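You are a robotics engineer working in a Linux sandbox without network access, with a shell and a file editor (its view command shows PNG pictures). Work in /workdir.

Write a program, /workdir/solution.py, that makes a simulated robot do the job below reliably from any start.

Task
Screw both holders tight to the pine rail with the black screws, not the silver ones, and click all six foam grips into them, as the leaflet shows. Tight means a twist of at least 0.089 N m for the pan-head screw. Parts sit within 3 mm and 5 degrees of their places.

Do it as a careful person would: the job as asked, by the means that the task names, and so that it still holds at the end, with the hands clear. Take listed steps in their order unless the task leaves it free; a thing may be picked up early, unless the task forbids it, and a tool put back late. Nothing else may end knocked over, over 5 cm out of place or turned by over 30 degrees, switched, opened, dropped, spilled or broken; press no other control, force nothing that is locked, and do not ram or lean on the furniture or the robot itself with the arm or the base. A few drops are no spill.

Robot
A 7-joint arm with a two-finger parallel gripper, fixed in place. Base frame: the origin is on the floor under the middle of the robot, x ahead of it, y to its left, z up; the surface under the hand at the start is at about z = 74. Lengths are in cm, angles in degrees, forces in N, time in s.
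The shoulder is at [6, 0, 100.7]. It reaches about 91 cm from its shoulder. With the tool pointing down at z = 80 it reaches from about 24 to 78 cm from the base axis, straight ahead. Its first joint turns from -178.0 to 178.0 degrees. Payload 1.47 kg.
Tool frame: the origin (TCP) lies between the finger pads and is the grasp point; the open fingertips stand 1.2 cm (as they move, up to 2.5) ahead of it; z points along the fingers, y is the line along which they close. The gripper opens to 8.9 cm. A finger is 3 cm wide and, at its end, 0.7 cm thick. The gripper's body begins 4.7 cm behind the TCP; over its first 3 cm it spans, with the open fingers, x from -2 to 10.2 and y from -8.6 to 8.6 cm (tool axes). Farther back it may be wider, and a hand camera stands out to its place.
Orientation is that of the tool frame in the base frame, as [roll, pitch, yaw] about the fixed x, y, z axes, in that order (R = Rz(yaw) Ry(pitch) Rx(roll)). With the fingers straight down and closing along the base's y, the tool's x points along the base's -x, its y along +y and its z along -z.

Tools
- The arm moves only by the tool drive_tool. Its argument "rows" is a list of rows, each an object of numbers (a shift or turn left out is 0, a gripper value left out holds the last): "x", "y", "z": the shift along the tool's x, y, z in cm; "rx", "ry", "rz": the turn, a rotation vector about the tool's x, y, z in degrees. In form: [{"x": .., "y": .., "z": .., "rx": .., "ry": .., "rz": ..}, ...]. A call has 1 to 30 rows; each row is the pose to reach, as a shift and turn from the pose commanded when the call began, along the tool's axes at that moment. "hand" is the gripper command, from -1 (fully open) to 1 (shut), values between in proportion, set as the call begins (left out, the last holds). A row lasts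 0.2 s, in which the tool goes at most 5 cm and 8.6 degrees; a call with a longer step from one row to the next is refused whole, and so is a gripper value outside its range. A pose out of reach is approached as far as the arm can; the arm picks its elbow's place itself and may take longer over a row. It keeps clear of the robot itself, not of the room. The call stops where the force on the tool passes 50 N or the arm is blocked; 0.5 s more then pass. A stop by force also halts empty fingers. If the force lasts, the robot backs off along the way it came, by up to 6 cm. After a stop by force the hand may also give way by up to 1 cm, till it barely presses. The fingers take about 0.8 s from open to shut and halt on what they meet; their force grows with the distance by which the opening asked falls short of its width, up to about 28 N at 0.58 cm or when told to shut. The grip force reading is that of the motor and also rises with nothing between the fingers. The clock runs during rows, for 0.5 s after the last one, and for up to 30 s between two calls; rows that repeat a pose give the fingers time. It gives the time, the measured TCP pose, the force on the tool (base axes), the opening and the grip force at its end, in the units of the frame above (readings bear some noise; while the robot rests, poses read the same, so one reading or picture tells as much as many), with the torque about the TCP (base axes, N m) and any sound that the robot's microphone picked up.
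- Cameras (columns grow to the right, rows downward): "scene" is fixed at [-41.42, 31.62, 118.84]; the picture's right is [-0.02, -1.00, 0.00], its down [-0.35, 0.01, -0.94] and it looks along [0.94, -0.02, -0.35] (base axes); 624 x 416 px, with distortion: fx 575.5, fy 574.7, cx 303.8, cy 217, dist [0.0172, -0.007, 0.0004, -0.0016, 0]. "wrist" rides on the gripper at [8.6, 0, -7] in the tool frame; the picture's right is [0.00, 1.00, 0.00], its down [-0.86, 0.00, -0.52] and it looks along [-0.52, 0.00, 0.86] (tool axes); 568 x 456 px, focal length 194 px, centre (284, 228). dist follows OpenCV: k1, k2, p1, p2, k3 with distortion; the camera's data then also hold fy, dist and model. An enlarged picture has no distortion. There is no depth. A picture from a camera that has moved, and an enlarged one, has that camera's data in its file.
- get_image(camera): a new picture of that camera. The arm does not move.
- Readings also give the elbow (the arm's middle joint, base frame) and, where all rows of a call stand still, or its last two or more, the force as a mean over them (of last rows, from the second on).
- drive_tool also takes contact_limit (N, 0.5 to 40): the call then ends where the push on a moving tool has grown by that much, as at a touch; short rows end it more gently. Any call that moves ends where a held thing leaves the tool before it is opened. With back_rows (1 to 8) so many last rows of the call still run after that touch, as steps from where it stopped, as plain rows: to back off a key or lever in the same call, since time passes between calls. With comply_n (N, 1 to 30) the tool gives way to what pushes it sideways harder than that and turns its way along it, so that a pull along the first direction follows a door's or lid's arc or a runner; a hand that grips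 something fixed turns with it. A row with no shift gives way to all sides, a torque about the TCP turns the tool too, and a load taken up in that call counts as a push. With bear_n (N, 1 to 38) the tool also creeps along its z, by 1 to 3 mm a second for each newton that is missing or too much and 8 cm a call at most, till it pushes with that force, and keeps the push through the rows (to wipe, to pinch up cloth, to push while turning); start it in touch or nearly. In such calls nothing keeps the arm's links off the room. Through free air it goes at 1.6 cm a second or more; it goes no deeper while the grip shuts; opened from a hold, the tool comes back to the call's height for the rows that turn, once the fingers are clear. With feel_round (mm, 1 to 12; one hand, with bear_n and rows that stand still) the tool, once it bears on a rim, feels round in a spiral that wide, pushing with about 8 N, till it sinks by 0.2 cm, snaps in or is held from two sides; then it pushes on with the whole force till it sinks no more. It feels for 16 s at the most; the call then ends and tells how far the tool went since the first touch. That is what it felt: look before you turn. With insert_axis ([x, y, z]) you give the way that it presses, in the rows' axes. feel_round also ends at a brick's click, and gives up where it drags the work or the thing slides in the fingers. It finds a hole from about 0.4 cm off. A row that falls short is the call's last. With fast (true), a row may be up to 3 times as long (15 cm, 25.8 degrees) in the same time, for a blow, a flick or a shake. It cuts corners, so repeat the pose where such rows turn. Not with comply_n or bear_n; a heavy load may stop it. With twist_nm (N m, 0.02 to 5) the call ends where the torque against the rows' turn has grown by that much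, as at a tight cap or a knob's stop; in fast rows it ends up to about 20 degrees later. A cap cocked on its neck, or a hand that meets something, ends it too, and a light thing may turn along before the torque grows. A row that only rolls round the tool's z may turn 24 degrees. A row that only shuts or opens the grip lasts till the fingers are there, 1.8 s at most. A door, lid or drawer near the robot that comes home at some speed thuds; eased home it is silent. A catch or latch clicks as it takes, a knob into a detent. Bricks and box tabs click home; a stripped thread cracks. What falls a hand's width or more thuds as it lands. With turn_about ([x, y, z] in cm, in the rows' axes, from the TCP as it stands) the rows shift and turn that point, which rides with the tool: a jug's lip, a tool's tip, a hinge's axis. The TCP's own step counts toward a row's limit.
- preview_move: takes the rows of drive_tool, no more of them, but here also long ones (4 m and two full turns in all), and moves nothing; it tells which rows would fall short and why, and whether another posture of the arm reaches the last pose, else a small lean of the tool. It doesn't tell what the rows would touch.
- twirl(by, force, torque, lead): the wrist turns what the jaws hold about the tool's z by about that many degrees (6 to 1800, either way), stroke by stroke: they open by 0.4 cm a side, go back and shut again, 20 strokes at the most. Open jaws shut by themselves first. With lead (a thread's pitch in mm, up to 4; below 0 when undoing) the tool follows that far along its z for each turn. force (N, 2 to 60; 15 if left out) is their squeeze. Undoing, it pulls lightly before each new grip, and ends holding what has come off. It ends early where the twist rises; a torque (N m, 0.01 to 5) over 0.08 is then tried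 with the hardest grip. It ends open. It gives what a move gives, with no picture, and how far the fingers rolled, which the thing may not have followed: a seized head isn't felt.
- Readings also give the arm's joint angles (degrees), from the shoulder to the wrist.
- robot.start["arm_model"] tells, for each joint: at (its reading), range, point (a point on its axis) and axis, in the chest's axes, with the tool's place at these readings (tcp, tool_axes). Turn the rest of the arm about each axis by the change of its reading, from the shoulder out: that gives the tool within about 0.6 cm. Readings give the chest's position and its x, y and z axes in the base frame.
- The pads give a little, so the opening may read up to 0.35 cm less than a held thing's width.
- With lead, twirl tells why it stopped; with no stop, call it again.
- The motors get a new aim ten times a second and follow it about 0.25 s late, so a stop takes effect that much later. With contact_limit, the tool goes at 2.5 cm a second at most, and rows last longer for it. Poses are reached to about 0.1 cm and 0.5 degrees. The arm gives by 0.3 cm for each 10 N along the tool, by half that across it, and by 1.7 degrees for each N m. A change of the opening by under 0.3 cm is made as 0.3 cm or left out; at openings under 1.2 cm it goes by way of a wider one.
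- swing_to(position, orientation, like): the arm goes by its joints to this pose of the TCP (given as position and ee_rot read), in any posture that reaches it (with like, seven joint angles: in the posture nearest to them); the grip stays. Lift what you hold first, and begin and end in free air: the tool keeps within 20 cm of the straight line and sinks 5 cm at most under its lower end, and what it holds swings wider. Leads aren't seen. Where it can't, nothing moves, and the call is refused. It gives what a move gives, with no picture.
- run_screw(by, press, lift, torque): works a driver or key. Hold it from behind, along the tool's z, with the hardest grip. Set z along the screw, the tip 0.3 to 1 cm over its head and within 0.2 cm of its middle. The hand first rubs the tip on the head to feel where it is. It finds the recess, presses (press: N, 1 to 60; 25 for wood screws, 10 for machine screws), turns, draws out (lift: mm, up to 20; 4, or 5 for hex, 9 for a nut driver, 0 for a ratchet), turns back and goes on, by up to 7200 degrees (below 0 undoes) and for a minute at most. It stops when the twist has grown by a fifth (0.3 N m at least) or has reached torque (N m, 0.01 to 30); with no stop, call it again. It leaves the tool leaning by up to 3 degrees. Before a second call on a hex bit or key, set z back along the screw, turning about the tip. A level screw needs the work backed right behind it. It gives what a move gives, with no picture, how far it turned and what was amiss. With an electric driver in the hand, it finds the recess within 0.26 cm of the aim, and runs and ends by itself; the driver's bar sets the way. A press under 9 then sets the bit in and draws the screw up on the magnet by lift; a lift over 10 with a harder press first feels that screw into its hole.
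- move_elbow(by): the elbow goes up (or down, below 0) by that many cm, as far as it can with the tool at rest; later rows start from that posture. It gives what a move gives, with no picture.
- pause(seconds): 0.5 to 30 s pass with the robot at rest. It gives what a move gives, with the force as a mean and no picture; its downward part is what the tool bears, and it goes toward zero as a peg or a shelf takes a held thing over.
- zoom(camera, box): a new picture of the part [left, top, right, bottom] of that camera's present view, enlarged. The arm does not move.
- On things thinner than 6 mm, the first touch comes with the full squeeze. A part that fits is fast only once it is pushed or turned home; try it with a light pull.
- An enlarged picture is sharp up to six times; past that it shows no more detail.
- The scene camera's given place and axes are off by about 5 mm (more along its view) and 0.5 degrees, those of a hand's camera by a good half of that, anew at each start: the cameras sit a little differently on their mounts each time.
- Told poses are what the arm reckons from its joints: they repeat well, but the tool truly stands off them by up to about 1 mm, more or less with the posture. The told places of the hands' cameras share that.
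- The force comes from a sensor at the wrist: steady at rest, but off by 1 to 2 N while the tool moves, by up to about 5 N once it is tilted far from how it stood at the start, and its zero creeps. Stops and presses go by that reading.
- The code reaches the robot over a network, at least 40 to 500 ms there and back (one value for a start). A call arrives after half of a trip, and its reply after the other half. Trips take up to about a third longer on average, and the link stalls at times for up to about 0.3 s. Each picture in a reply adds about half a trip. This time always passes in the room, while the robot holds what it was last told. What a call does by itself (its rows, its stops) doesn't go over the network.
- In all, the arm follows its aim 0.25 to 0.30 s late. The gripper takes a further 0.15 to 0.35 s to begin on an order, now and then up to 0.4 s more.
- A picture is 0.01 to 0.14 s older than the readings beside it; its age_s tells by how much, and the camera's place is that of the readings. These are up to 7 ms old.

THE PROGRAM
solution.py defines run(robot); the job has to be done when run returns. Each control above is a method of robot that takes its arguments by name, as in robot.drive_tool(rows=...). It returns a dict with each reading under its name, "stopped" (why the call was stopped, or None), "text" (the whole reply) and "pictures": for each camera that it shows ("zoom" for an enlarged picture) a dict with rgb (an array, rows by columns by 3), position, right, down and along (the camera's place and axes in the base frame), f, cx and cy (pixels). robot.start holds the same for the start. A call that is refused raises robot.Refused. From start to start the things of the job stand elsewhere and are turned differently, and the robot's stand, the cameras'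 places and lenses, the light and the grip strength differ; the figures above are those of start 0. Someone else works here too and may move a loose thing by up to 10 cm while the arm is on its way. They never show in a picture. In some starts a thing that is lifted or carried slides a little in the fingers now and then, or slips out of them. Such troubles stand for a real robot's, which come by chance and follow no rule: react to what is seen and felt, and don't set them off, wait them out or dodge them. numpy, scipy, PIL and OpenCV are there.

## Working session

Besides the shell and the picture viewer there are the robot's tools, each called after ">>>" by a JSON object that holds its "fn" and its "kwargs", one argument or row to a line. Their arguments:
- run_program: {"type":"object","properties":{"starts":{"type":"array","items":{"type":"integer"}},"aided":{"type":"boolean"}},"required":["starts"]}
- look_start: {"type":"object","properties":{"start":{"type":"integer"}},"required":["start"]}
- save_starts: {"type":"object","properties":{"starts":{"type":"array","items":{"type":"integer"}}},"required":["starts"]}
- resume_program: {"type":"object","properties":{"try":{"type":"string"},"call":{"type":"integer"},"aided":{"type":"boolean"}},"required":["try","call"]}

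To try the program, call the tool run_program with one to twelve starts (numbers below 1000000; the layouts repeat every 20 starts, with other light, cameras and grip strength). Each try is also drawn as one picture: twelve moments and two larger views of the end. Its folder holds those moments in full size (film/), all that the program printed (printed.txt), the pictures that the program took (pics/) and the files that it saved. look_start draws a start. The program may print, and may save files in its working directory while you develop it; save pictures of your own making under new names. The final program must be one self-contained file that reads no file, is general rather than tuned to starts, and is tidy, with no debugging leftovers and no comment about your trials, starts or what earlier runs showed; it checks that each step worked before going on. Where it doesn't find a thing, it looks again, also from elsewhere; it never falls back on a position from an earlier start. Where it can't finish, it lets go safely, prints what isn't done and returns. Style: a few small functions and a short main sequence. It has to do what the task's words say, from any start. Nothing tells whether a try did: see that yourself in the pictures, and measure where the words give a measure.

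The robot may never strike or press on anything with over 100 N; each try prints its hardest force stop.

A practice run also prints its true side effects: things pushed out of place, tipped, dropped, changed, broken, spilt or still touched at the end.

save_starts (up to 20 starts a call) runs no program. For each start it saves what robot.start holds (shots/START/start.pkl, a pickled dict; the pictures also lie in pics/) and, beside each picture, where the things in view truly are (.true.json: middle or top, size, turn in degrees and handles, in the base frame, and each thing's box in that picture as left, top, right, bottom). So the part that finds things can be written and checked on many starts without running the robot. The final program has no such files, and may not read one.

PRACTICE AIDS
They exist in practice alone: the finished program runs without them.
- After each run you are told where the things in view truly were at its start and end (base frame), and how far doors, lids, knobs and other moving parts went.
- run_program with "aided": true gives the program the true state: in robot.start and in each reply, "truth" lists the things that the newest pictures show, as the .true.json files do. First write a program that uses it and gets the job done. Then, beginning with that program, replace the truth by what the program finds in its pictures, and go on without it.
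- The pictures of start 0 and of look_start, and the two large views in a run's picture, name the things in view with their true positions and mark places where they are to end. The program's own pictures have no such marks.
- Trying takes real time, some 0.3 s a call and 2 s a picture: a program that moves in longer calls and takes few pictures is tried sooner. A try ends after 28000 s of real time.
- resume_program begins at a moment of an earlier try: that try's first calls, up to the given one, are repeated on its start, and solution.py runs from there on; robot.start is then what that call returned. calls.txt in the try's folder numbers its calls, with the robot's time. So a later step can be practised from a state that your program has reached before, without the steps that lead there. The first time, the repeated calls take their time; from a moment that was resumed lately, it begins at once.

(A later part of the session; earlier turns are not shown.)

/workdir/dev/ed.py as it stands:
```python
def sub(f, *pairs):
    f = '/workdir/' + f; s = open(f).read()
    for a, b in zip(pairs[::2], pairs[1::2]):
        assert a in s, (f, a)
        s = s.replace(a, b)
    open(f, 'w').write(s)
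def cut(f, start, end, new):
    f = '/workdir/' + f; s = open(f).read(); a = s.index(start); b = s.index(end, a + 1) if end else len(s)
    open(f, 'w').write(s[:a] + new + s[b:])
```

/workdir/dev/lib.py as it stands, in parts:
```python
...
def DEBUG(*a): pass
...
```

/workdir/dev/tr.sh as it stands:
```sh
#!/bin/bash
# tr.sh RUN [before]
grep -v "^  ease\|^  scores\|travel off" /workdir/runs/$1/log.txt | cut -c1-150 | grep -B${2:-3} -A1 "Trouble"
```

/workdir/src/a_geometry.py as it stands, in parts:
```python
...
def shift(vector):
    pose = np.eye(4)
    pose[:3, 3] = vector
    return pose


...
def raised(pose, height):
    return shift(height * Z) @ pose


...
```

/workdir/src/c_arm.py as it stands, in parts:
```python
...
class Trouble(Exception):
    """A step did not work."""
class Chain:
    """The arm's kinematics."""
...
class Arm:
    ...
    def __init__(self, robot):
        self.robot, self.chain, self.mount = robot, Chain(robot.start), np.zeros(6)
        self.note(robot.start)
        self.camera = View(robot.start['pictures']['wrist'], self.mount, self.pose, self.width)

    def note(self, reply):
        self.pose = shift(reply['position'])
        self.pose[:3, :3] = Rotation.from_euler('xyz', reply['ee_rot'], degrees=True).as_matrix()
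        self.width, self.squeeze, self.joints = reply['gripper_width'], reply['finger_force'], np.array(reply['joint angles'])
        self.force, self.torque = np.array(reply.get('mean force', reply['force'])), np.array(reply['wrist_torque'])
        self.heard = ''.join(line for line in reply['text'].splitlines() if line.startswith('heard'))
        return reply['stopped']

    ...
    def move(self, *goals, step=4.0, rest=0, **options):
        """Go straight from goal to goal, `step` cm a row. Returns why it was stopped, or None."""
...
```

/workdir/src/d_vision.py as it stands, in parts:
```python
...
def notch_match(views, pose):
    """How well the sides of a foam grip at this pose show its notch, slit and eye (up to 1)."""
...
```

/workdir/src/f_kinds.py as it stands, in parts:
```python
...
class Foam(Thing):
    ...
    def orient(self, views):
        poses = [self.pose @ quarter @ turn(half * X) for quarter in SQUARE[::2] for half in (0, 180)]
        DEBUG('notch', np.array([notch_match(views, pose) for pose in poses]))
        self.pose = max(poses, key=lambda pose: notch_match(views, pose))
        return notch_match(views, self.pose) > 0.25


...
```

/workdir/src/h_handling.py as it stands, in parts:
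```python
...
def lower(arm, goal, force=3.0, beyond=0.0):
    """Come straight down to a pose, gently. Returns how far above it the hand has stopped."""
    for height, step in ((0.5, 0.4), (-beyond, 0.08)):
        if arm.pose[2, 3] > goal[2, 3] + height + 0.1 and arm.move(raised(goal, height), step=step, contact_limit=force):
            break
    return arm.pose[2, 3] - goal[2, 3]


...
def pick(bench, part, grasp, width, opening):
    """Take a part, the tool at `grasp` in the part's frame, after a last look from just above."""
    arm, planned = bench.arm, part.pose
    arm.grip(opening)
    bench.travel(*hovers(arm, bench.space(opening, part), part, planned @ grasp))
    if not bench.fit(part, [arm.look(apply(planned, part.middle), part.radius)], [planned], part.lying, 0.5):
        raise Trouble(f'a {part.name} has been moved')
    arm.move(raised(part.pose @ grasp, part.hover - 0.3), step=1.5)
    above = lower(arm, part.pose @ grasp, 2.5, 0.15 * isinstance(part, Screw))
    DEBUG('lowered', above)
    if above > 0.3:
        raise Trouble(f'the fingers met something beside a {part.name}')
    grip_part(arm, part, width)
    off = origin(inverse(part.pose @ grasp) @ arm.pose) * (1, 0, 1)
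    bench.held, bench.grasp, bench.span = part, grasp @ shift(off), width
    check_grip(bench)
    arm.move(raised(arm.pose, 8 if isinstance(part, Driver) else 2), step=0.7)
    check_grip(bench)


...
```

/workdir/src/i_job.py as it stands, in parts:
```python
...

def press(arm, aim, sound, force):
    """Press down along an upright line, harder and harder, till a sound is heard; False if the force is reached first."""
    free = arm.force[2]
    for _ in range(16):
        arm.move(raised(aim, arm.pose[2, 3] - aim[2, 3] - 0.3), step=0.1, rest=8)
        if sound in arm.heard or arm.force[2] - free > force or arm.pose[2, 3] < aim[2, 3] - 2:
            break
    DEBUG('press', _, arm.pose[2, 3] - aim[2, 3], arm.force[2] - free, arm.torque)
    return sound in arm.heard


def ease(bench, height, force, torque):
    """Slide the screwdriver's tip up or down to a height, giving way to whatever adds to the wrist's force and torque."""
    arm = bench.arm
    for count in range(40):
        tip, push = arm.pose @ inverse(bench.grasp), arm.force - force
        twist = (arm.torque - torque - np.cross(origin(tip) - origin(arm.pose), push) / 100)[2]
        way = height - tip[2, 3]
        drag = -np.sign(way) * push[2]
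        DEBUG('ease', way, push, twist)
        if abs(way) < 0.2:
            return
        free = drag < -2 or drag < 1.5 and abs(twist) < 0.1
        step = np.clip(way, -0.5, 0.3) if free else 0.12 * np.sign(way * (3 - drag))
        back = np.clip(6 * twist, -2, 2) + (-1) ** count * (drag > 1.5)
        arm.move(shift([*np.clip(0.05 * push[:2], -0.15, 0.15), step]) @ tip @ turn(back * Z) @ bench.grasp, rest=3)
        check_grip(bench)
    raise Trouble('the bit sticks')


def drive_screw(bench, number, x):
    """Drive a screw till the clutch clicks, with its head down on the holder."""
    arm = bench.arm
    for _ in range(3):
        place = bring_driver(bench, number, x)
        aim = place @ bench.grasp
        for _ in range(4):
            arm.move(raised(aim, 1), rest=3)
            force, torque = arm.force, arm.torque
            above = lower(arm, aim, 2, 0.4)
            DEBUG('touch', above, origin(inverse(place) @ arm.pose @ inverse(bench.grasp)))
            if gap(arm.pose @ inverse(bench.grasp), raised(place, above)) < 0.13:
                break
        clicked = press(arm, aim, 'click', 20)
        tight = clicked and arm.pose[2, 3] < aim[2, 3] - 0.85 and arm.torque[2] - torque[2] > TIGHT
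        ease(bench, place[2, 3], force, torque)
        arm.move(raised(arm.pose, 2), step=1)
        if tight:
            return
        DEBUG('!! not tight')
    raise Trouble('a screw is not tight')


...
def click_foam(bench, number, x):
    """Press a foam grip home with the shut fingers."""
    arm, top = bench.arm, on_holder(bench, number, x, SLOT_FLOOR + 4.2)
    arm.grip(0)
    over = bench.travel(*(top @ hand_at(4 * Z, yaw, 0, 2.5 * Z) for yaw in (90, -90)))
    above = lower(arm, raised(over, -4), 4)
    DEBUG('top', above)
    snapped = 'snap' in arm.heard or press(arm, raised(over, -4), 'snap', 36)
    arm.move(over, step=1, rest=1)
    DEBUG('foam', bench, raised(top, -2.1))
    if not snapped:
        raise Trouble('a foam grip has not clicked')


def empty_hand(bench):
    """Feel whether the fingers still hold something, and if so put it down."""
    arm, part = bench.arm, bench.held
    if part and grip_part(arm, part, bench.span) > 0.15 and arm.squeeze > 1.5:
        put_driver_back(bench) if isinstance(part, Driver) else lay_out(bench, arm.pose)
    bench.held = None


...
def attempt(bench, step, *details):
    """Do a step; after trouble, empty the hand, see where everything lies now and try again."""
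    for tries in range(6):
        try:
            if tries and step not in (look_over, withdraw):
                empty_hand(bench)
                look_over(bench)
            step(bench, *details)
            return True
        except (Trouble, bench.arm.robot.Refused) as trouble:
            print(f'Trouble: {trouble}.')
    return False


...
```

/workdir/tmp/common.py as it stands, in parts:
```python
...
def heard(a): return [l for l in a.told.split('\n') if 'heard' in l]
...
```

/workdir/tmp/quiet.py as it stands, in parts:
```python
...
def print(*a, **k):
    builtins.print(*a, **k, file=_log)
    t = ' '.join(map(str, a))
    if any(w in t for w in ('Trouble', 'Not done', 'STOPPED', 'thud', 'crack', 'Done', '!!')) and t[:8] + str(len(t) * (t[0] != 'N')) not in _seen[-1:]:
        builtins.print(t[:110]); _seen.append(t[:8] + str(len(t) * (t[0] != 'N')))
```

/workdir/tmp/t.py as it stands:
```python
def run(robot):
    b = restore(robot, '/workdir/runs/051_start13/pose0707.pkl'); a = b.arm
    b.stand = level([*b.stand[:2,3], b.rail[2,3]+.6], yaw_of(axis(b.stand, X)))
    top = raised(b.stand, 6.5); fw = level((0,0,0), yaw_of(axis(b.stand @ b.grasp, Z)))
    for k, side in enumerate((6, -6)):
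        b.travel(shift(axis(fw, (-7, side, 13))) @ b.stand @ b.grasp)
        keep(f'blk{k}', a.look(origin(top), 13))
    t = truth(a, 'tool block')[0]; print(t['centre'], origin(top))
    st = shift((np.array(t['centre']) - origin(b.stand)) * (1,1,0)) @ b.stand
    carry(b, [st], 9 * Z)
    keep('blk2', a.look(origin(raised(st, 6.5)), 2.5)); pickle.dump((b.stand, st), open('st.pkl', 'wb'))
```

View /workdir/tmp/a.png

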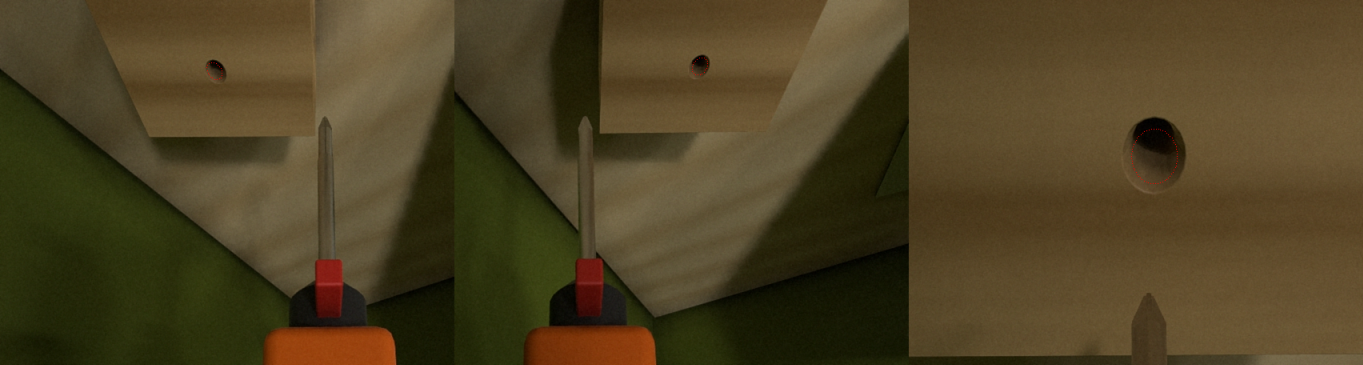

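```bash
cd /workdir && cat > dev/mo.py <<'E'
import sys,cv2,glob,numpy as np,os
# mo.py cols scale glob...
if os.path.exists('/workdir/tmp/a.png'): os.remove('/workdir/tmp/a.png')
c,s=int(sys.argv[1]),float(sys.argv[2]); fs=[f for g in sys.argv[3:] for f in sorted(glob.glob('/workdir/runs/'+g+'*')) if f[-3:] in ('jpg','png')]
ims=[cv2.putText(cv2.resize(cv2.imread(f),(568,456)),f.split('start')[-1][:-4],(3,28),0,1,(255,255,0),2) for f in fs]
ims+=[0*ims[0]]*(-len(ims)%c)
cv2.imwrite('/workdir/tmp/a.png',cv2.resize(np.vstack([np.hstack(ims[k:k+c]) for k in range(0,len(ims),c)]),None,fx=s,fy=s,interpolation=cv2.INTER_AREA)); print(len(fs))
E
python dev/mo.py 4 .6 053_start1/fit0620 053_start1/fit0623 053_start3/fit0743 053_start13/fit0716 053_start13/fit0820 053_start7/foam06 053_start7/foam07 053_start7/fit0646 053_start7/fit0590
```

```text
12
```

View /workdir/tmp/a.png

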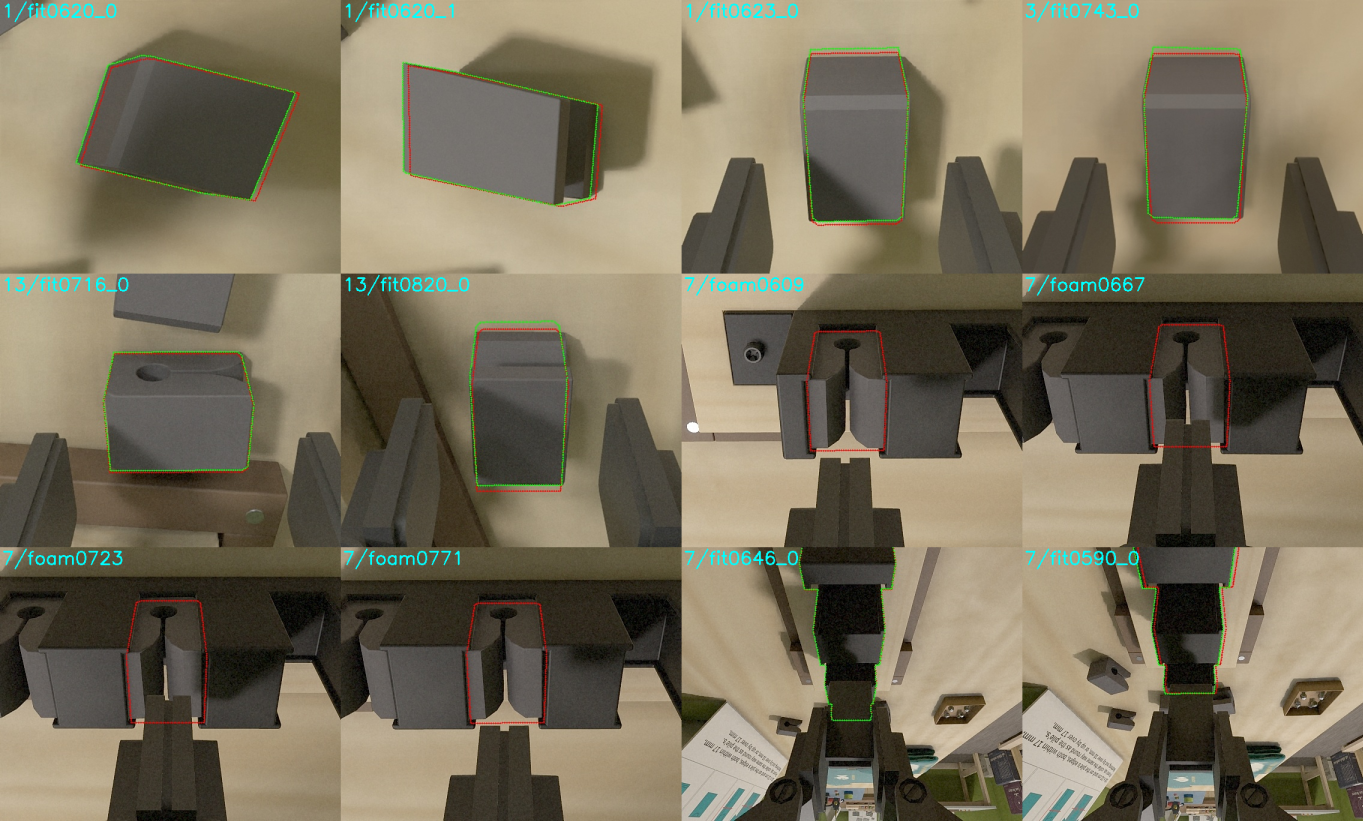

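```bash
cd /workdir && for s in 5 6; do dev/tr.sh 053_start$s 21 | grep -B21 -A1 "not sink" | grep -v "home \([3-9]\|1[0-3]\) "; done; awk '$1>=460 && $1<=466' runs/053_start7/trace.txt | cut -c1-110; grep "travel off 4[56]" runs/053_start7/log.txt;  awk '$1>=620 && $1<=628' runs/053_start5/trace.txt | cut -c1-110
```

```text
  fit 509 foam g 2 0.87 [0.02 0.01 0.02] [-0.  0.  0.] err [-0.02 -0.04  0.03] tilt 90
  notch [ 0.51 -0.03 -0.06  0.09]
  fit 514 foam g 1 0.65 [-0.    0.03  0.02] [-0.  0.  0.] err [ 0.   -0.01  0.03] tilt 90
  lowered 0.03
  fit 523 holder 1 0.87 [ 0.04 -0.09  0.  ] [0. 0. 0.] err [-0.   -0.03 -0.02] tilt 0
  home 0 [-0.01 -0.05] 1.59
  home 1 [-0.14  0.05] 1.54
  home 2 [ 0.09 -0.08] 1.55
  home 14 [-0.38  0.13] 1.25
  home 15 [ 0.17 -0.35] 1.33
Trouble: the foam grip does not sink into its place.
survey 611 leafle -2,19; screwd 34,7; holder ; foam g -49,14 -8,-23 -3,14 -37,4 -20,-14 -26,-17; screw ;
  fit 572 foam g 2 0.68 [ 0. -0.  0.] [ 0.  0. -0.] err [ 0.03  0.06 -0.07] tilt 90
  notch [ 0.72 -0.06 -0.09  0.13]
  fit 578 foam g 1 0.93 [-0.01  0.1   0.01] [-0. -0. -0.] err [ 0.02 -0.04 -0.06] tilt 90
  lowered 0.0
  fit 587 holder 1 0.93 [-0.02 -0.02  0.  ] [ 0.  0. -0.] err [-0.01  0.08 -0.06] tilt 0
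  home 0 [-0.02  0.01] 1.51
  home 1 [0.01 0.04] 1.51
  home 2 [-0.14  0.14] 1.48
  home 14 [ 0.37 -0.02] 1.63
  home 15 [-0.3   0.23] 1.56
Trouble: the foam grip does not sink into its place.
survey 681 leafle 6,16; screwd 36,0; holder ; foam g -12,-14 -51,11 -46,-20 -40,-8 -20,28; screw ;
460 drive 704.1 n5 h-0.37 c p[90.22, 1.1, 92.43] F[0.1, -0.4, 0.4] w6.16 f0.1 
461 drive 706.5 n9 h c p[90.21, 1.13, 100.45] F[0.0, -0.5, -0.1] w6.16 f0.0 
462 drive 710.9 n20 h c p[60.63, 45.27, 93.21] F[0.3, -0.2, 0.1] w6.16 f0.1 
463 drive 715.8 n21 h c p[68.73, -12.28, 106.54] F[0.0, -0.1, 0.1] w6.16 f0.1 
464 drive 716.7 n2 h c p[68.83, -12.27, 106.42] F[0.2, -0.1, 0.1] w6.16 f0.0 
465 swing 718.0 n0 h c p[68.81, -12.26, 106.41] F[0.1, -0.3, -0.1] w6.16 f0.1 
466 pause 719.0 n0 h c p[68.82, -12.29, 106.37] F[0.1, -0.1, 0.1] w6.16 f0.0 
620 drive 996.7 n2 h c p[30.38, 30.49, 80.14] F[3.8, 1.3, 1.6] w4.2 f0.0 
622 drive 997.9 n1 h c p[30.4, 30.48, 79.83] F[3.7, 1.3, 1.5] w4.2 f0.0 
623 drive 1000.0 n7 h c2.5 p[30.4, 30.5, 77.11] F[3.7, 1.3, 1.4] w4.2 f0.1 
624 drive 1001.9 n6 h c2.5 p[30.38, 30.51, 76.72] F[3.8, 1.2, 1.7] w4.2 f0.1 
625 drive 1004.0 n5 h0.549 c p[30.4, 30.5, 76.75] F[3.4, 0.8, 4.9] w2.31 f8.3 
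626 drive 1005.5 n3 h c p[30.38, 30.45, 78.66] F[3.7, 1.2, 1.6] w2.31 f8.8 
627 drive 1007.4 n6 h c p[30.32, 30.35, 93.07] F[3.5, 1.2, 1.4] w2.31 f7.6 
628 drive 1010.2 n27 h c p[34.27, 34.66, 93.02] F[3.0, -0.3, 0.5] w2.04 f0.2 stopped in row 11: the held thing
```

```bash
cd /workdir && python - <<'E'
exec(open('dev/ed.py').read())
sub('src/f_kinds.py', """        self.pose = max(poses, key=lambda pose: notch_match(views, pose))
        return notch_match(views, self.pose) > 0.25
""", """        best = max(poses, key=lambda pose: notch_match(views, pose))
        if notch_match(views, best) > 0.25:
            self.pose = best
        return self.pose is best
""")
sub('src/h_handling.py', "[planned], part.lying, 0.5):", "[planned], part.lying, 0.5, 0.22):")
sub('src/c_arm.py', """        self.robot, self.chain, self.mount = robot, Chain(robot.start), np.zeros(6)
""", """        self.robot, self.chain, self.mount, self.heard = robot, Chain(robot.start), np.zeros(6), ''
""", "self.heard = ''.join(line", "self.heard += ''.join(line")
cut('src/i_job.py', 'def press', 'def ease', '''def press(arm, free, sound, force, depth):
    """Press down harder and harder, giving way sideways, till a sound is heard or the force or the depth is reached."""
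    lowest = arm.pose[2, 3] - depth
    for _ in range(16):
        push = arm.force - free
        DEBUG('pressing', _, arm.pose[2, 3] - lowest - depth, push, arm.torque)
        if sound in arm.heard or push[2] > force or arm.pose[2, 3] < lowest:
            break
        arm.move(shift([*(0.015 * push[:2]), -0.3]) @ arm.pose, step=0.11, rest=8)


''')
sub('src/i_job.py', """        clicked = press(arm, aim, 'click', 20)
        tight = clicked and arm.pose""", """        press(arm, force, 'click', 20, 2 + above)
        DEBUG('press', arm.pose[2, 3] - aim[2, 3], arm.force - force, arm.torque[2] - torque[2])
        tight = 'click' in arm.heard and arm.pose""",
"""            force, torque = arm.force, arm.torque
            above""", """            force, torque, arm.heard = arm.force, arm.torque, ''
            above""", "for tries in range(6):", "for tries in range(12):")
cut('src/i_job.py', "    above = lower(arm, raised(over, -4), 4)", "def empty_hand", """    arm.move(raised(over, -3), step=1, rest=3)
    free, arm.heard = arm.force, ''
    above = lower(arm, raised(over, -4), 4)
    DEBUG('top', above)
    press(arm, free, 'snap', 36, 1 + above)
    arm.move(over, step=1, rest=1)
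    DEBUG('foam', bench, raised(top, -2.1))
    if 'snap' not in arm.heard.split('pop')[-1]:
        raise Trouble('a foam grip has not clicked')


""")
E
dev/mk.sh
```

```text
(no output)
```

>>> {"fn": "run_program", "kwargs": {
  "starts": [7,15,16,17,18,19],
  "aided": true
}}

```text
start 7: the program ran to its end; ended at 1348 s after 826 calls; force stops 0; side effects: none; picture: runs/054_start7/film.png
truly, at the start (base frame, cm): three-slot holder middle [38.1, 15.5, 77.0], turned -93.0 degrees; three-slot holder middle [53.8, 1.0, 77.0], turned 155.0 degrees; foam grip middle [34.9, 50.8, 75.3], turned -52.0 degrees; foam grip middle [30.3, 43.5, 75.3], turned 151.0 degrees; foam grip middle [24.8, 49.6, 75.3], turned 39.0 degrees; foam grip middle [45.9, 48.9, 75.3], turned -19.0 degrees; foam grip middle [37.6, 60.3, 75.3], turned 19.0 degrees; foam grip middle [57.7, 34.7, 75.3], turned -44.0 degrees; pan-head screw middle [58.5, 8.7, 74.4], turned 66.0 degrees; pan-head screw middle [60.2, -12.0, 74.3], turned 175.0 degrees; pan-head screw middle [81.9, -12.4, 74.3], turned -119.0 degrees; boxed screw middle [21.4, 32.4, 74.7], turned 85.0 degrees; boxed screw middle [23.3, 34.3, 74.7], turned -147.0 degrees; screw carton middle [20.7, 34.4, 74.8], turned -41.0 degrees; boxed screw middle [18.5, 34.9, 74.7], turned -102.0 degrees; boxed screw middle [20.2, 36.6, 74.7], turned -88.0 degrees
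truly, at the end (base frame, cm): three-slot holder middle [51.4, 29.1, 80.5], turned -45.0 degrees; three-slot holder middle [67.8, 12.9, 80.5], turned 135.0 degrees; foam grip middle [64.1, 16.5, 81.2], turned -45.0 degrees; foam grip middle [55.1, 25.4, 81.2], turned -44.0 degrees; foam grip middle [71.4, 9.2, 81.2], turned 135.0 degrees; foam grip middle [51.4, 29.1, 81.2], turned -44.0 degrees; foam grip middle [67.8, 12.9, 81.2], turned 135.0 degrees; foam grip middle [47.7, 32.8, 81.2], turned 135.0 degrees; pan-head screw middle [44.8, 35.7, 77.4], turned 81.0 degrees; pan-head screw middle [61.1, 19.4, 77.4], turned 104.0 degrees; pan-head screw middle [74.3, 6.3, 77.4], turned -95.0 degrees; pan-head screw middle [58.0, 22.5, 77.4], turned -96.0 degrees; rack top rail middle [59.6, 21.0, 75.9], turned -45.0 degrees; leaflet middle [79.9, 37.6, 87.3], turned -58.0 degrees; screw block middle [72.7, -13.3, 75.1], turned -45.0 degrees; electric cross screwdriver middle [90.8, 1.1, 89.9], turned -72.0 degrees
truly, parts that move: way bar (green end pushed in: it drives in; red: o slides from -5 (shut) to 5 (open) mm: 5 at the start, 5 to 5 on the way, 5 at the end; electric cross screwdriver shaft turns from 0 (shut) to 360 (open) degrees: 0 at the start, -8897.8 to 0 on the way, -8897.8 at the end
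Trouble: the arm fell short.

start 15: the program ran to its end; ended at 1552 s after 1135 calls; force stops 0; side effects: none; picture: runs/054_start15/film.png
truly, at the start (base frame, cm): three-slot holder middle [36.9, 33.7, 77.0], turned 117.0 degrees; three-slot holder middle [50.8, 13.6, 77.0], turned -53.0 degrees; foam grip middle [26.7, 53.8, 75.3], turned 101.0 degrees; foam grip middle [16.3, 50.0, 75.3], turned -160.0 degrees; foam grip middle [51.7, 59.7, 75.3], turned 142.0 degrees; foam grip middle [35.0, 21.7, 75.3], turned 151.0 degrees; foam grip middle [39.7, 56.5, 75.3], turned 87.0 degrees; foam grip middle [58.1, 45.9, 75.3], turned 72.0 degrees; pan-head screw middle [58.7, -1.6, 74.3], turned 117.0 degrees; boxed screw middle [23.3, 41.4, 74.7], turned -147.0 degrees; boxed screw middle [21.4, 39.4, 74.7], turned 85.0 degrees; screw carton middle [20.7, 41.5, 74.8], turned -41.0 degrees; boxed screw middle [20.2, 43.7, 74.7], turned -88.0 degrees; boxed screw middle [18.5, 42.0, 74.7], turned -102.0 degrees; rack top rail middle [59.6, 28.1, 75.9], turned -45.0 degrees
truly, at the end (base frame, cm): three-slot holder middle [51.3, 36.1, 80.5], turned 135.0 degrees; three-slot holder middle [67.6, 19.9, 80.5], turned -45.0 degrees; foam grip middle [26.7, 53.8, 75.3], turned 101.0 degrees; foam grip middle [16.3, 50.0, 75.3], turned -160.0 degrees; foam grip middle [51.7, 59.7, 75.3], turned 142.0 degrees; foam grip middle [35.0, 21.7, 75.3], turned 151.0 degrees; foam grip middle [39.7, 56.5, 75.3], turned 87.0 degrees; foam grip middle [58.1, 45.9, 75.3], turned 72.0 degrees; pan-head screw middle [44.8, 42.8, 78.5], turned 118.0 degrees; pan-head screw middle [61.0, 26.5, 78.5], turned -175.0 degrees; pan-head screw middle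 [52.6, 15.2, 74.3], turned 41.0 degrees; pan-head screw middle [57.9, 29.6, 78.5], turned -71.0 degrees; rack top rail middle [59.5, 28.1, 75.9], turned -45.0 degrees; electric cross screwdriver middle [80.3, -1.0, 89.9], turned -31.0 degrees; way bar (green end pushed in: it drives in; red: o middle [80.0, -1.4, 84.8], slid to 0.5 (shut -0.5, open 0.5); electric cross screwdriver shaft middle [80.3, -0.9, 79.5], turned to 0.0 degrees (shut 0.0, open 360.0)
truly, parts that move: way bar (green end pushed in: it drives in; red: o slides from -5 (shut) to 5 (open) mm: 5 at the start, 5 to 5 on the way, 5 at the end; electric cross screwdriver shaft turns from 0 (shut) to 360 (open) degrees: 0 at the start, 0 to 0 on the way, 0 at the end
Trouble: the holder does not sink into its place.
    479 STOPPED stopped in row 9: the held thing left the tool; the commanded pose is now the measured one
Trouble: stopped in row 9: the held thing left the tool; the commanded pose is now the measured one.
Trouble: the hand finds no free way.
Not done: start screw 1 9.3

start 16: the program ran to its end; ended at 659 s after 453 calls; force stops 0; side effects: hr screw1 is still touched; picture: runs/054_start16/film.png
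truly, at the start (base frame, cm): three-slot holder middle [40.9, 15.6, 77.0], turned 0.0 degrees; three-slot holder middle [54.6, -0.4, 77.0], turned 160.0 degrees; foam grip middle [35.7, 28.6, 75.3], turned 13.0 degrees; foam grip middle [36.8, 59.0, 75.3], turned -72.0 degrees; foam grip middle [38.0, 49.3, 75.3], turned 11.0 degrees; foam grip middle [45.0, 52.2, 75.3], turned 22.0 degrees; foam grip middle [55.3, 46.2, 75.3], turned -53.0 degrees; foam grip middle [18.6, 50.7, 75.3], turned 53.0 degrees; pan-head screw middle [69.9, -19.2, 74.3], turned -89.0 degrees; pan-head screw middle [87.0, -8.8, 74.3], turned -64.0 degrees; pan-head screw middle [64.0, -12.2, 74.3], turned -39.0 degrees; rack top rail middle [59.6, 21.0, 75.9], turned -45.0 degrees; screw block middle [72.7, -13.3, 75.1], turned -45.0 degrees; leaflet middle [79.9, 30.9, 87.3], turned -49.0 degrees; boxed screw middle [21.4, 32.4, 74.7], turned 85.0 degrees
truly, at the end (base frame, cm): three-slot holder middle [51.3, 29.1, 80.5], turned -45.0 degrees; three-slot holder middle [67.6, 12.8, 80.5], turned 135.0 degrees; foam grip middle [35.7, 28.6, 75.3], turned 13.0 degrees; foam grip middle [36.8, 59.0, 75.3], turned -72.0 degrees; foam grip middle [38.0, 49.3, 75.3], turned 11.0 degrees; foam grip middle [45.0, 52.2, 75.3], turned 22.0 degrees; foam grip middle [55.3, 46.2, 75.3], turned -53.0 degrees; foam grip middle [18.6, 50.7, 75.3], turned 53.0 degrees; pan-head screw middle [74.0, 5.8, 79.2], turned 67.0 degrees; screw block middle [72.7, -13.3, 75.1], turned -45.0 degrees; tool block middle [93.7, -0.5, 77.5], turned -13.0 degrees; electric cross screwdriver middle [93.6, -0.6, 89.9], turned -13.0 degrees; rack top rail middle [59.5, 20.9, 75.9], turned -45.0 degrees; leaflet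 middle [79.9, 30.9, 87.3], turned -49.0 degrees
truly, parts that move: way bar (green end pushed in: it drives in; red: o slides from -5 (shut) to 5 (open) mm: 5 at the start, 5 to 5 on the way, 5 at the end; electric cross screwdriver shaft turns from 0 (shut) to 360 (open) degrees: 0 at the start, 0 to 0 on the way, 0 at the end
    309 STOPPED stopped in row 6: the held thing left the tool; the commanded pose is now the measured one
Trouble: stopped in row 6: the held thing left the tool; the commanded pose is now the measured one.
Trouble: the screw does not sink into its place.
Trouble: the hand finds no free way.
Not done: start screw 1 9.3

start 17: the program ran to its end; ended at 1921 s after 898 calls; force stops 0; side effects: none; picture: runs/054_start17/film.png
truly, at the start (base frame, cm): three-slot holder middle [36.3, -19.9, 77.0], turned 0.0 degrees; three-slot holder middle [15.0, -39.3, 77.0], turned -115.0 degrees; foam grip middle [52.2, -13.8, 75.3], turned 99.0 degrees; foam grip middle [71.9, -18.2, 75.3], turned -14.0 degrees; foam grip middle [63.6, -11.6, 75.3], turned -158.0 degrees; foam grip middle [69.8, -31.7, 75.3], turned 135.0 degrees; foam grip middle [61.4, -32.9, 75.3], turned 89.0 degrees; foam grip middle [73.2, -27.2, 75.3], turned 167.0 degrees; pan-head screw middle [-6.7, -51.4, 74.3], turned 126.0 degrees; pan-head screw middle [0.9, -65.5, 74.3], turned 121.0 degrees; pan-head screw middle [15.5, -51.1, 74.3], turned 92.0 degrees; electric cross screwdriver middle [14.1, -79.1, 89.9], turned -114.0 degrees; screw block middle [0.8, -58.5, 75.1], turned -135.0 degrees; rack top rail middle [35.1, -45.5, 75.9], turned -135.0 degrees; way bar (green end pushed in: it drives in; red: o middle [13.7, -78.9,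 84.8], slid to 0.5 (shut -0.5, open 0.5); electric cross screwdriver shaft middle [14.2, -79.1, 79.5], turned to 0.0 degrees (shut 0.0, open 360.0)
truly, at the end (base frame, cm): three-slot holder middle [43.2, -37.2, 80.5], turned 45.0 degrees; three-slot holder middle [26.9, -53.5, 80.5], turned -135.0 degrees; foam grip middle [43.2, -37.2, 81.2], turned -135.0 degrees; foam grip middle [23.2, -57.2, 81.2], turned -135.0 degrees; foam grip middle [26.9, -53.5, 81.2], turned -135.0 degrees; foam grip middle [39.5, -40.9, 81.2], turned -135.0 degrees; foam grip middle [46.9, -33.5, 81.2], turned 46.0 degrees; foam grip middle [30.6, -49.9, 81.2], turned -135.0 degrees; pan-head screw middle [33.5, -47.0, 77.4], turned 43.0 degrees; pan-head screw middle [36.6, -43.9, 77.4], turned 143.0 degrees; pan-head screw middle [49.8, -30.7, 77.4], turned 20.0 degrees; pan-head screw middle [20.4, -60.1, 77.4], turned 169.0 degrees; rack top rail middle [35.1, -45.4, 75.9], turned -135.0 degrees; screw block middle [0.8, -58.5, 75.1], turned -135.0 degrees; leaflet middle [59.1, -60.3, 87.3], turned -126.0 degrees; boxed screw middle [48.4, -9.2, 74.7], turned 123.0 degrees
truly, parts that move: way bar (green end pushed in: it drives in; red: o slides from -5 (shut) to 5 (open) mm: 5 at the start, 5 to 5 on the way, 5 at the end; electric cross screwdriver shaft turns from 0 (shut) to 360 (open) degrees: 0 at the start, -8993.8 to 0 on the way, -8993.7 at the end
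Trouble: a screw has been moved.

start 18: the program ran to its end; ended at 1669 s after 877 calls; force stops 0; side effects: none; picture: runs/054_start18/film.png
truly, at the start (base frame, cm): three-slot holder middle [18.8, 69.6, 77.0], turned -138.0 degrees; three-slot holder middle [43.8, 22.0, 77.0], turned -78.0 degrees; foam grip middle [30.4, 63.3, 75.3], turned 69.0 degrees; foam grip middle [22.1, 57.5, 75.3], turned 175.0 degrees; foam grip middle [36.9, 72.1, 75.3], turned 129.0 degrees; foam grip middle [52.6, 64.8, 75.3], turned -57.0 degrees; foam grip middle [31.6, 39.5, 75.3], turned -24.0 degrees; foam grip middle [22.9, 42.8, 75.3], turned -65.0 degrees; boxed screw middle [14.3, 46.5, 74.7], turned 85.0 degrees; boxed screw middle [16.2, 48.4, 74.7], turned -147.0 degrees; boxed screw middle [11.4, 49.1, 74.7], turned -102.0 degrees; screw carton middle [13.6, 48.6, 74.8], turned -41.0 degrees; boxed screw middle [13.1, 50.8, 74.7], turned -88.0 degrees
truly, at the end (base frame, cm): three-slot holder middle [60.5, 27.0, 80.5], turned 135.0 degrees; three-slot holder middle [44.3, 43.2, 80.5], turned -45.0 degrees; foam grip middle [56.8, 30.7, 81.2], turned -45.0 degrees; foam grip middle [60.5, 27.0, 81.2], turned -44.0 degrees; foam grip middle [64.2, 23.3, 81.2], turned -45.0 degrees; foam grip middle [47.9, 39.5, 81.2], turned -45.0 degrees; foam grip middle [40.6, 46.9, 81.2], turned 135.0 degrees; foam grip middle [44.3, 43.2, 81.2], turned -45.0 degrees; pan-head screw middle [50.8, 36.7, 77.4], turned -8.0 degrees; pan-head screw middle [54.0, 33.6, 77.4], turned 141.0 degrees; pan-head screw middle [67.1, 20.4, 77.4], turned -104.0 degrees; rack top rail middle [52.4, 35.1, 75.9], turned -45.0 degrees; leaflet middle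 [75.1, 40.9, 87.3], turned -51.0 degrees; electric cross screwdriver middle [78.4, 6.8, 89.9], turned -45.0 degrees; screw block middle [65.6, 0.8, 75.1], turned -45.0 degrees; way bar (green end pushed in: it drives in; red: o middle [78.0, 6.5, 84.8], slid to 0.5 (shut -0.5, open 0.5)
truly, parts that move: way bar (green end pushed in: it drives in; red: o slides from -5 (shut) to 5 (open) mm: 5 at the start, 5 to 5 on the way, 5 at the end; electric cross screwdriver shaft turns from 0 (shut) to 360 (open) degrees: 0 at the start, -8998.1 to 0 on the way, -8998.1 at the end
Trouble: a screw is not where it was seen.

start 19: the program ran to its end; ended at 1526 s after 848 calls; force stops 0; side effects: none; picture: runs/054_start19/film.png
truly, at the start (base frame, cm): three-slot holder middle [44.6, 11.7, 77.0], turned -142.0 degrees; three-slot holder middle [53.8, 0.4, 77.0], turned 96.0 degrees; foam grip middle [22.8, 46.1, 75.3], turned -123.0 degrees; foam grip middle [49.0, 49.2, 75.3], turned -56.0 degrees; foam grip middle [31.6, 22.7, 75.3], turned 65.0 degrees; foam grip middle [22.9, 59.7, 75.3], turned -177.0 degrees; foam grip middle [57.9, 39.0, 75.3], turned 121.0 degrees; foam grip middle [29.1, 35.8, 75.3], turned -59.0 degrees; boxed screw middle [19.7, 37.8, 74.7], turned -147.0 degrees; boxed screw middle [16.6, 40.2, 74.7], turned -88.0 degrees; boxed screw middle [17.8, 35.9, 74.7], turned 85.0 degrees; screw carton middle [17.2, 38.0, 74.8], turned -41.0 degrees; boxed screw middle [15.0, 38.5, 74.7], turned -102.0 degrees; rack top rail middle [56.1, 24.5, 75.9], turned -45.0 degrees
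truly, at the end (base frame, cm): three-slot holder middle [47.9, 32.6, 80.5], turned -45.0 degrees; three-slot holder middle [64.1, 16.3, 80.5], turned 135.0 degrees; foam grip middle [64.1, 16.3, 81.2], turned -45.0 degrees; foam grip middle [44.2, 36.3, 81.2], turned 136.0 degrees; foam grip middle [51.5, 28.9, 81.2], turned 135.0 degrees; foam grip middle [67.8, 12.6, 81.2], turned 135.0 degrees; foam grip middle [47.9, 32.6, 81.2], turned 135.0 degrees; foam grip middle [60.4, 20.0, 81.2], turned -45.0 degrees; pan-head screw middle [57.6, 22.9, 77.4], turned 104.0 degrees; pan-head screw middle [70.7, 9.8, 77.4], turned -126.0 degrees; pan-head screw middle [41.3, 39.2, 77.4], turned 84.0 degrees; pan-head screw middle [54.5, 26.0, 77.4], turned -94.0 degrees; rack top rail middle [56.0, 24.5, 75.9], turned -45.0 degrees; electric cross screwdriver middle [84.9, 0.2, 89.9], turned -34.0 degrees; leaflet middle [76.9, 41.1, 87.3], turned -43.0 degrees; screw block middle [69.2, -9.8, 75.1], turned -45.0 degrees
truly, parts that move: way bar (green end pushed in: it drives in; red: o slides from -5 (shut) to 5 (open) mm: 5 at the start, 5 to 5 on the way, 5 at the end; electric cross screwdriver shaft turns from 0 (shut) to 360 (open) degrees: 0 at the start, -8927.5 to 0 on the way, -8927.5 at the end
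```

```bash
cd /workdir; wc -l src/*.py; dev/tr.sh 054_start15 | head -80
```

```text
   96 src/a_geometry.py
   73 src/b_shapes.py
  108 src/c_arm.py
  199 src/d_vision.py
   58 src/e_space.py
  151 src/f_kinds.py
  172 src/g_bench.py
  140 src/h_handling.py
  302 src/i_job.py
 1299 total
  home 13 [-0.06 -0.01] 0.91
  home 14 [-0.03  0.05] 0.9
  home 15 [ 0.06 -0.  ] 0.9
Trouble: the holder does not sink into its place.
survey 213 leafle 6,18; screwd 35,-6; holder 0,-14; foam g -46,-15 -13,-22 -41,-5 -34,6 -28,17 -14,12; screw 17,-11 20,-21 4,-11 30,-23;
--
  home 13 [-0.03 -0.06] 0.42
  home 14 [ 0.04 -0.05] 0.49
  home 15 [0.02 0.03] 0.64
Trouble: the holder does not sink into its place.
survey 329 leafle 6,18; screwd 35,-6; holder 0,-14; foam g -46,-15 -13,-22 -41,-5 -34,6 -14,12 -28,17; screw 17,-11 20,-21 30,-23 4,-11;
--
  fit 472 screw 1 0.81 [-0.   -0.   -0.01] [ 0.  0. -0.] err [-0.03  0.01  0.06] tilt 81
  lowered -0.09
    479 STOPPED stopped in row 9: the held thing left the tool; the commanded pose is now the measured one
Trouble: stopped in row 9: the held thing left the tool; the commanded pose is now the measured one.
survey 519 leafle 6,18; screwd 35,-6; holder ; foam g -13,-22 -46,-15 -41,-5 -34,6 -28,17 -14,12; screw 29,-20;
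--
  fit 545 screw 2 0.81 [ 0.02  0.   -0.  ] [-2.  0.  0.] err [-0.02  0.02  0.1 ] tilt 80
  fit 549 screw 1 0.96 [ 0.   -0.01  0.01] [ 0.  0. -0.] err [-0.04  0.03  0.1 ] tilt 80
  lowered -0.03
Trouble: the hand finds no free way.
survey 596 leafle 6,18; screwd 35,-6; holder ; foam g -13,-22 -41,-5 -46,-15 -34,6 -28,17 -14,12; screw 17,-14;
  fit 602 screw 2 0.71 [-0.26  0.01 -1.25] [177.   0. -28.] err [-0.07 -0.03  0.08] tilt 80
  fit 606 screw 1 0.87 [-0.   -0.05 -0.  ] [ 1. -0. -0.] err [-0.07  0.01  0.09] tilt 80
  lowered 0.01
Trouble: the hand finds no free way.
survey 651 leafle 6,18; screwd 35,-6; holder ; foam g -46,-15 -41,-5 -13,-22 -34,6 -28,17 -14,12; screw 17,-14;
  fit 658 screw 2 0.83 [-0.29 -0.04 -1.32] [177.   0. -28.] err [-0.08 -0.    0.1 ] tilt 80
  fit 662 screw 1 0.95 [ 0.01 -0.05  0.04] [ 0. -0. -0.] err [-0.13  0.04  0.1 ] tilt 80
  lowered -0.01
Trouble: the hand finds no free way.
survey 708 leafle 6,18; screwd 35,-6; holder ; foam g -13,-22 -41,-5 -46,-15 -34,6 -28,17 -14,12; screw 13,-14;
  fit 715 screw 2 0.89 [-0.3  -0.   -1.29] [177.  -0. -28.] err [-0.02 -0.03  0.11] tilt 80
  fit 719 screw 1 0.97 [ 0.   -0.03  0.02] [ 0.  0. -0.] err [-0.04 -0.01  0.12] tilt 80
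  lowered -0.02
Trouble: the hand finds no free way.
survey 768 leafle 6,18; screwd 35,-6; holder ; foam g -46,-15 -13,-22 -41,-5 -34,6 -28,17 -14,12; screw 13,-14;
  fit 775 screw 2 0.8 [-0.3  -0.12 -1.35] [175.   0. -27.] err [-0.02 -0.04  0.11] tilt 81
  fit 779 screw 1 0.94 [ 0.   -0.04  0.03] [ 0.  0. -0.] err [-0.05 -0.01  0.11] tilt 81
  lowered -0.01
Trouble: the hand finds no free way.
survey 824 leafle 6,18; screwd 35,-6; holder ; foam g -46,-15 -13,-22 -41,-5 -34,6 -28,17 -14,12; screw 13,-14;
  fit 830 screw 2 0.84 [-0.27 -0.01 -1.24] [-176.    0.   28.] err [-0.04 -0.01  0.1 ] tilt 81
  fit 834 screw 1 0.96 [ 0.   -0.02  0.02] [ 0.  0. -0.] err [-0.05  0.01  0.1 ] tilt 81
  lowered -0.0
Trouble: the hand finds no free way.
survey 877 leafle 6,18; screwd 35,-6; holder ; foam g -13,-22 -46,-15 -41,-5 -34,6 -28,17 -14,12; screw 13,-14;
  fit 883 screw 2 0.85 [-0.3  -0.03 -1.27] [177.  -0. -28.] err [-0.07  0.01  0.12] tilt 81
  fit 887 screw 1 0.96 [ 0.   -0.06  0.03] [ 0.  0. -0.] err [-0.1   0.06  0.12] tilt 81
  lowered -0.02
Trouble: the hand finds no free way.
survey 937 leafle 6,18; screwd 35,-6; holder ; foam g -46,-15 -41,-5 -34,6 -13,-22 -28,17 -14,12; screw 13,-14;
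  fit 943 screw 2 0.85 [-0.27 -0.03 -1.3 ] [-176.    0.   28.] err [-0.1  -0.02  0.08] tilt 81
  fit 947 screw 1 0.98 [ 0.   -0.05  0.02] [ 0.  0. -0.] err [-0.12  0.03  0.08] tilt 81
  lowered 0.0
Trouble: the hand finds no free way.
survey 994 leafle 6,18; screwd 35,-6; holder ; foam g -13,-22 -46,-15 -41,-5 -34,6 -28,17 -14,12; screw 9,-14;
  fit 1001 screw 2 0.77 [-0.24 -0.02 -1.25] [-176.    0.   28.] err [-0.08 -0.01  0.07] tilt 81
  fit 1005 screw 1 0.9 [ 0.   -0.06  0.01] [ 0.  0. -0.] err [-0.09  0.04  0.07] tilt 81
  lowered -0.01
Trouble: the hand finds no free way.
survey 1052 leafle 6,18; screwd 35,-6; holder ; foam g -13,-22 -41,-5 -46,-15 -34,6 -28,17 -14,12; screw 9,-14;
  fit 1059 screw 2 0.88 [-0.24 -0.   -1.27] [-176.    0.   28.] err [-0.04 -0.07  0.06] tilt 81
  fit 1063 screw 1 0.97 [ 0.   -0.06  0.01] [ 0. -0. -0.] err [-0.05 -0.02  0.06] tilt 81
  lowered 0.02
Trouble: the hand finds no free way.
survey 1110 leafle 6,18; screwd 35,-6; holder ; foam g -13,-22 -46,-15 -41,-5 -34,6 -28,17 -14,12; screw 9,-14;
  fit 1116 screw 2 0.78 [-0.3   0.01 -1.31] [-177.    0.   28.] err [-0.08 -0.02  0.11] tilt 81
  fit 1120 screw 1 0.97 [ 0.   -0.06  0.03] [ 0. -0. -0.] err [-0.11  0.04  0.11] tilt 81
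  lowered -0.02
Trouble: the hand finds no free way.
Not done: start screw 1 9.3
```

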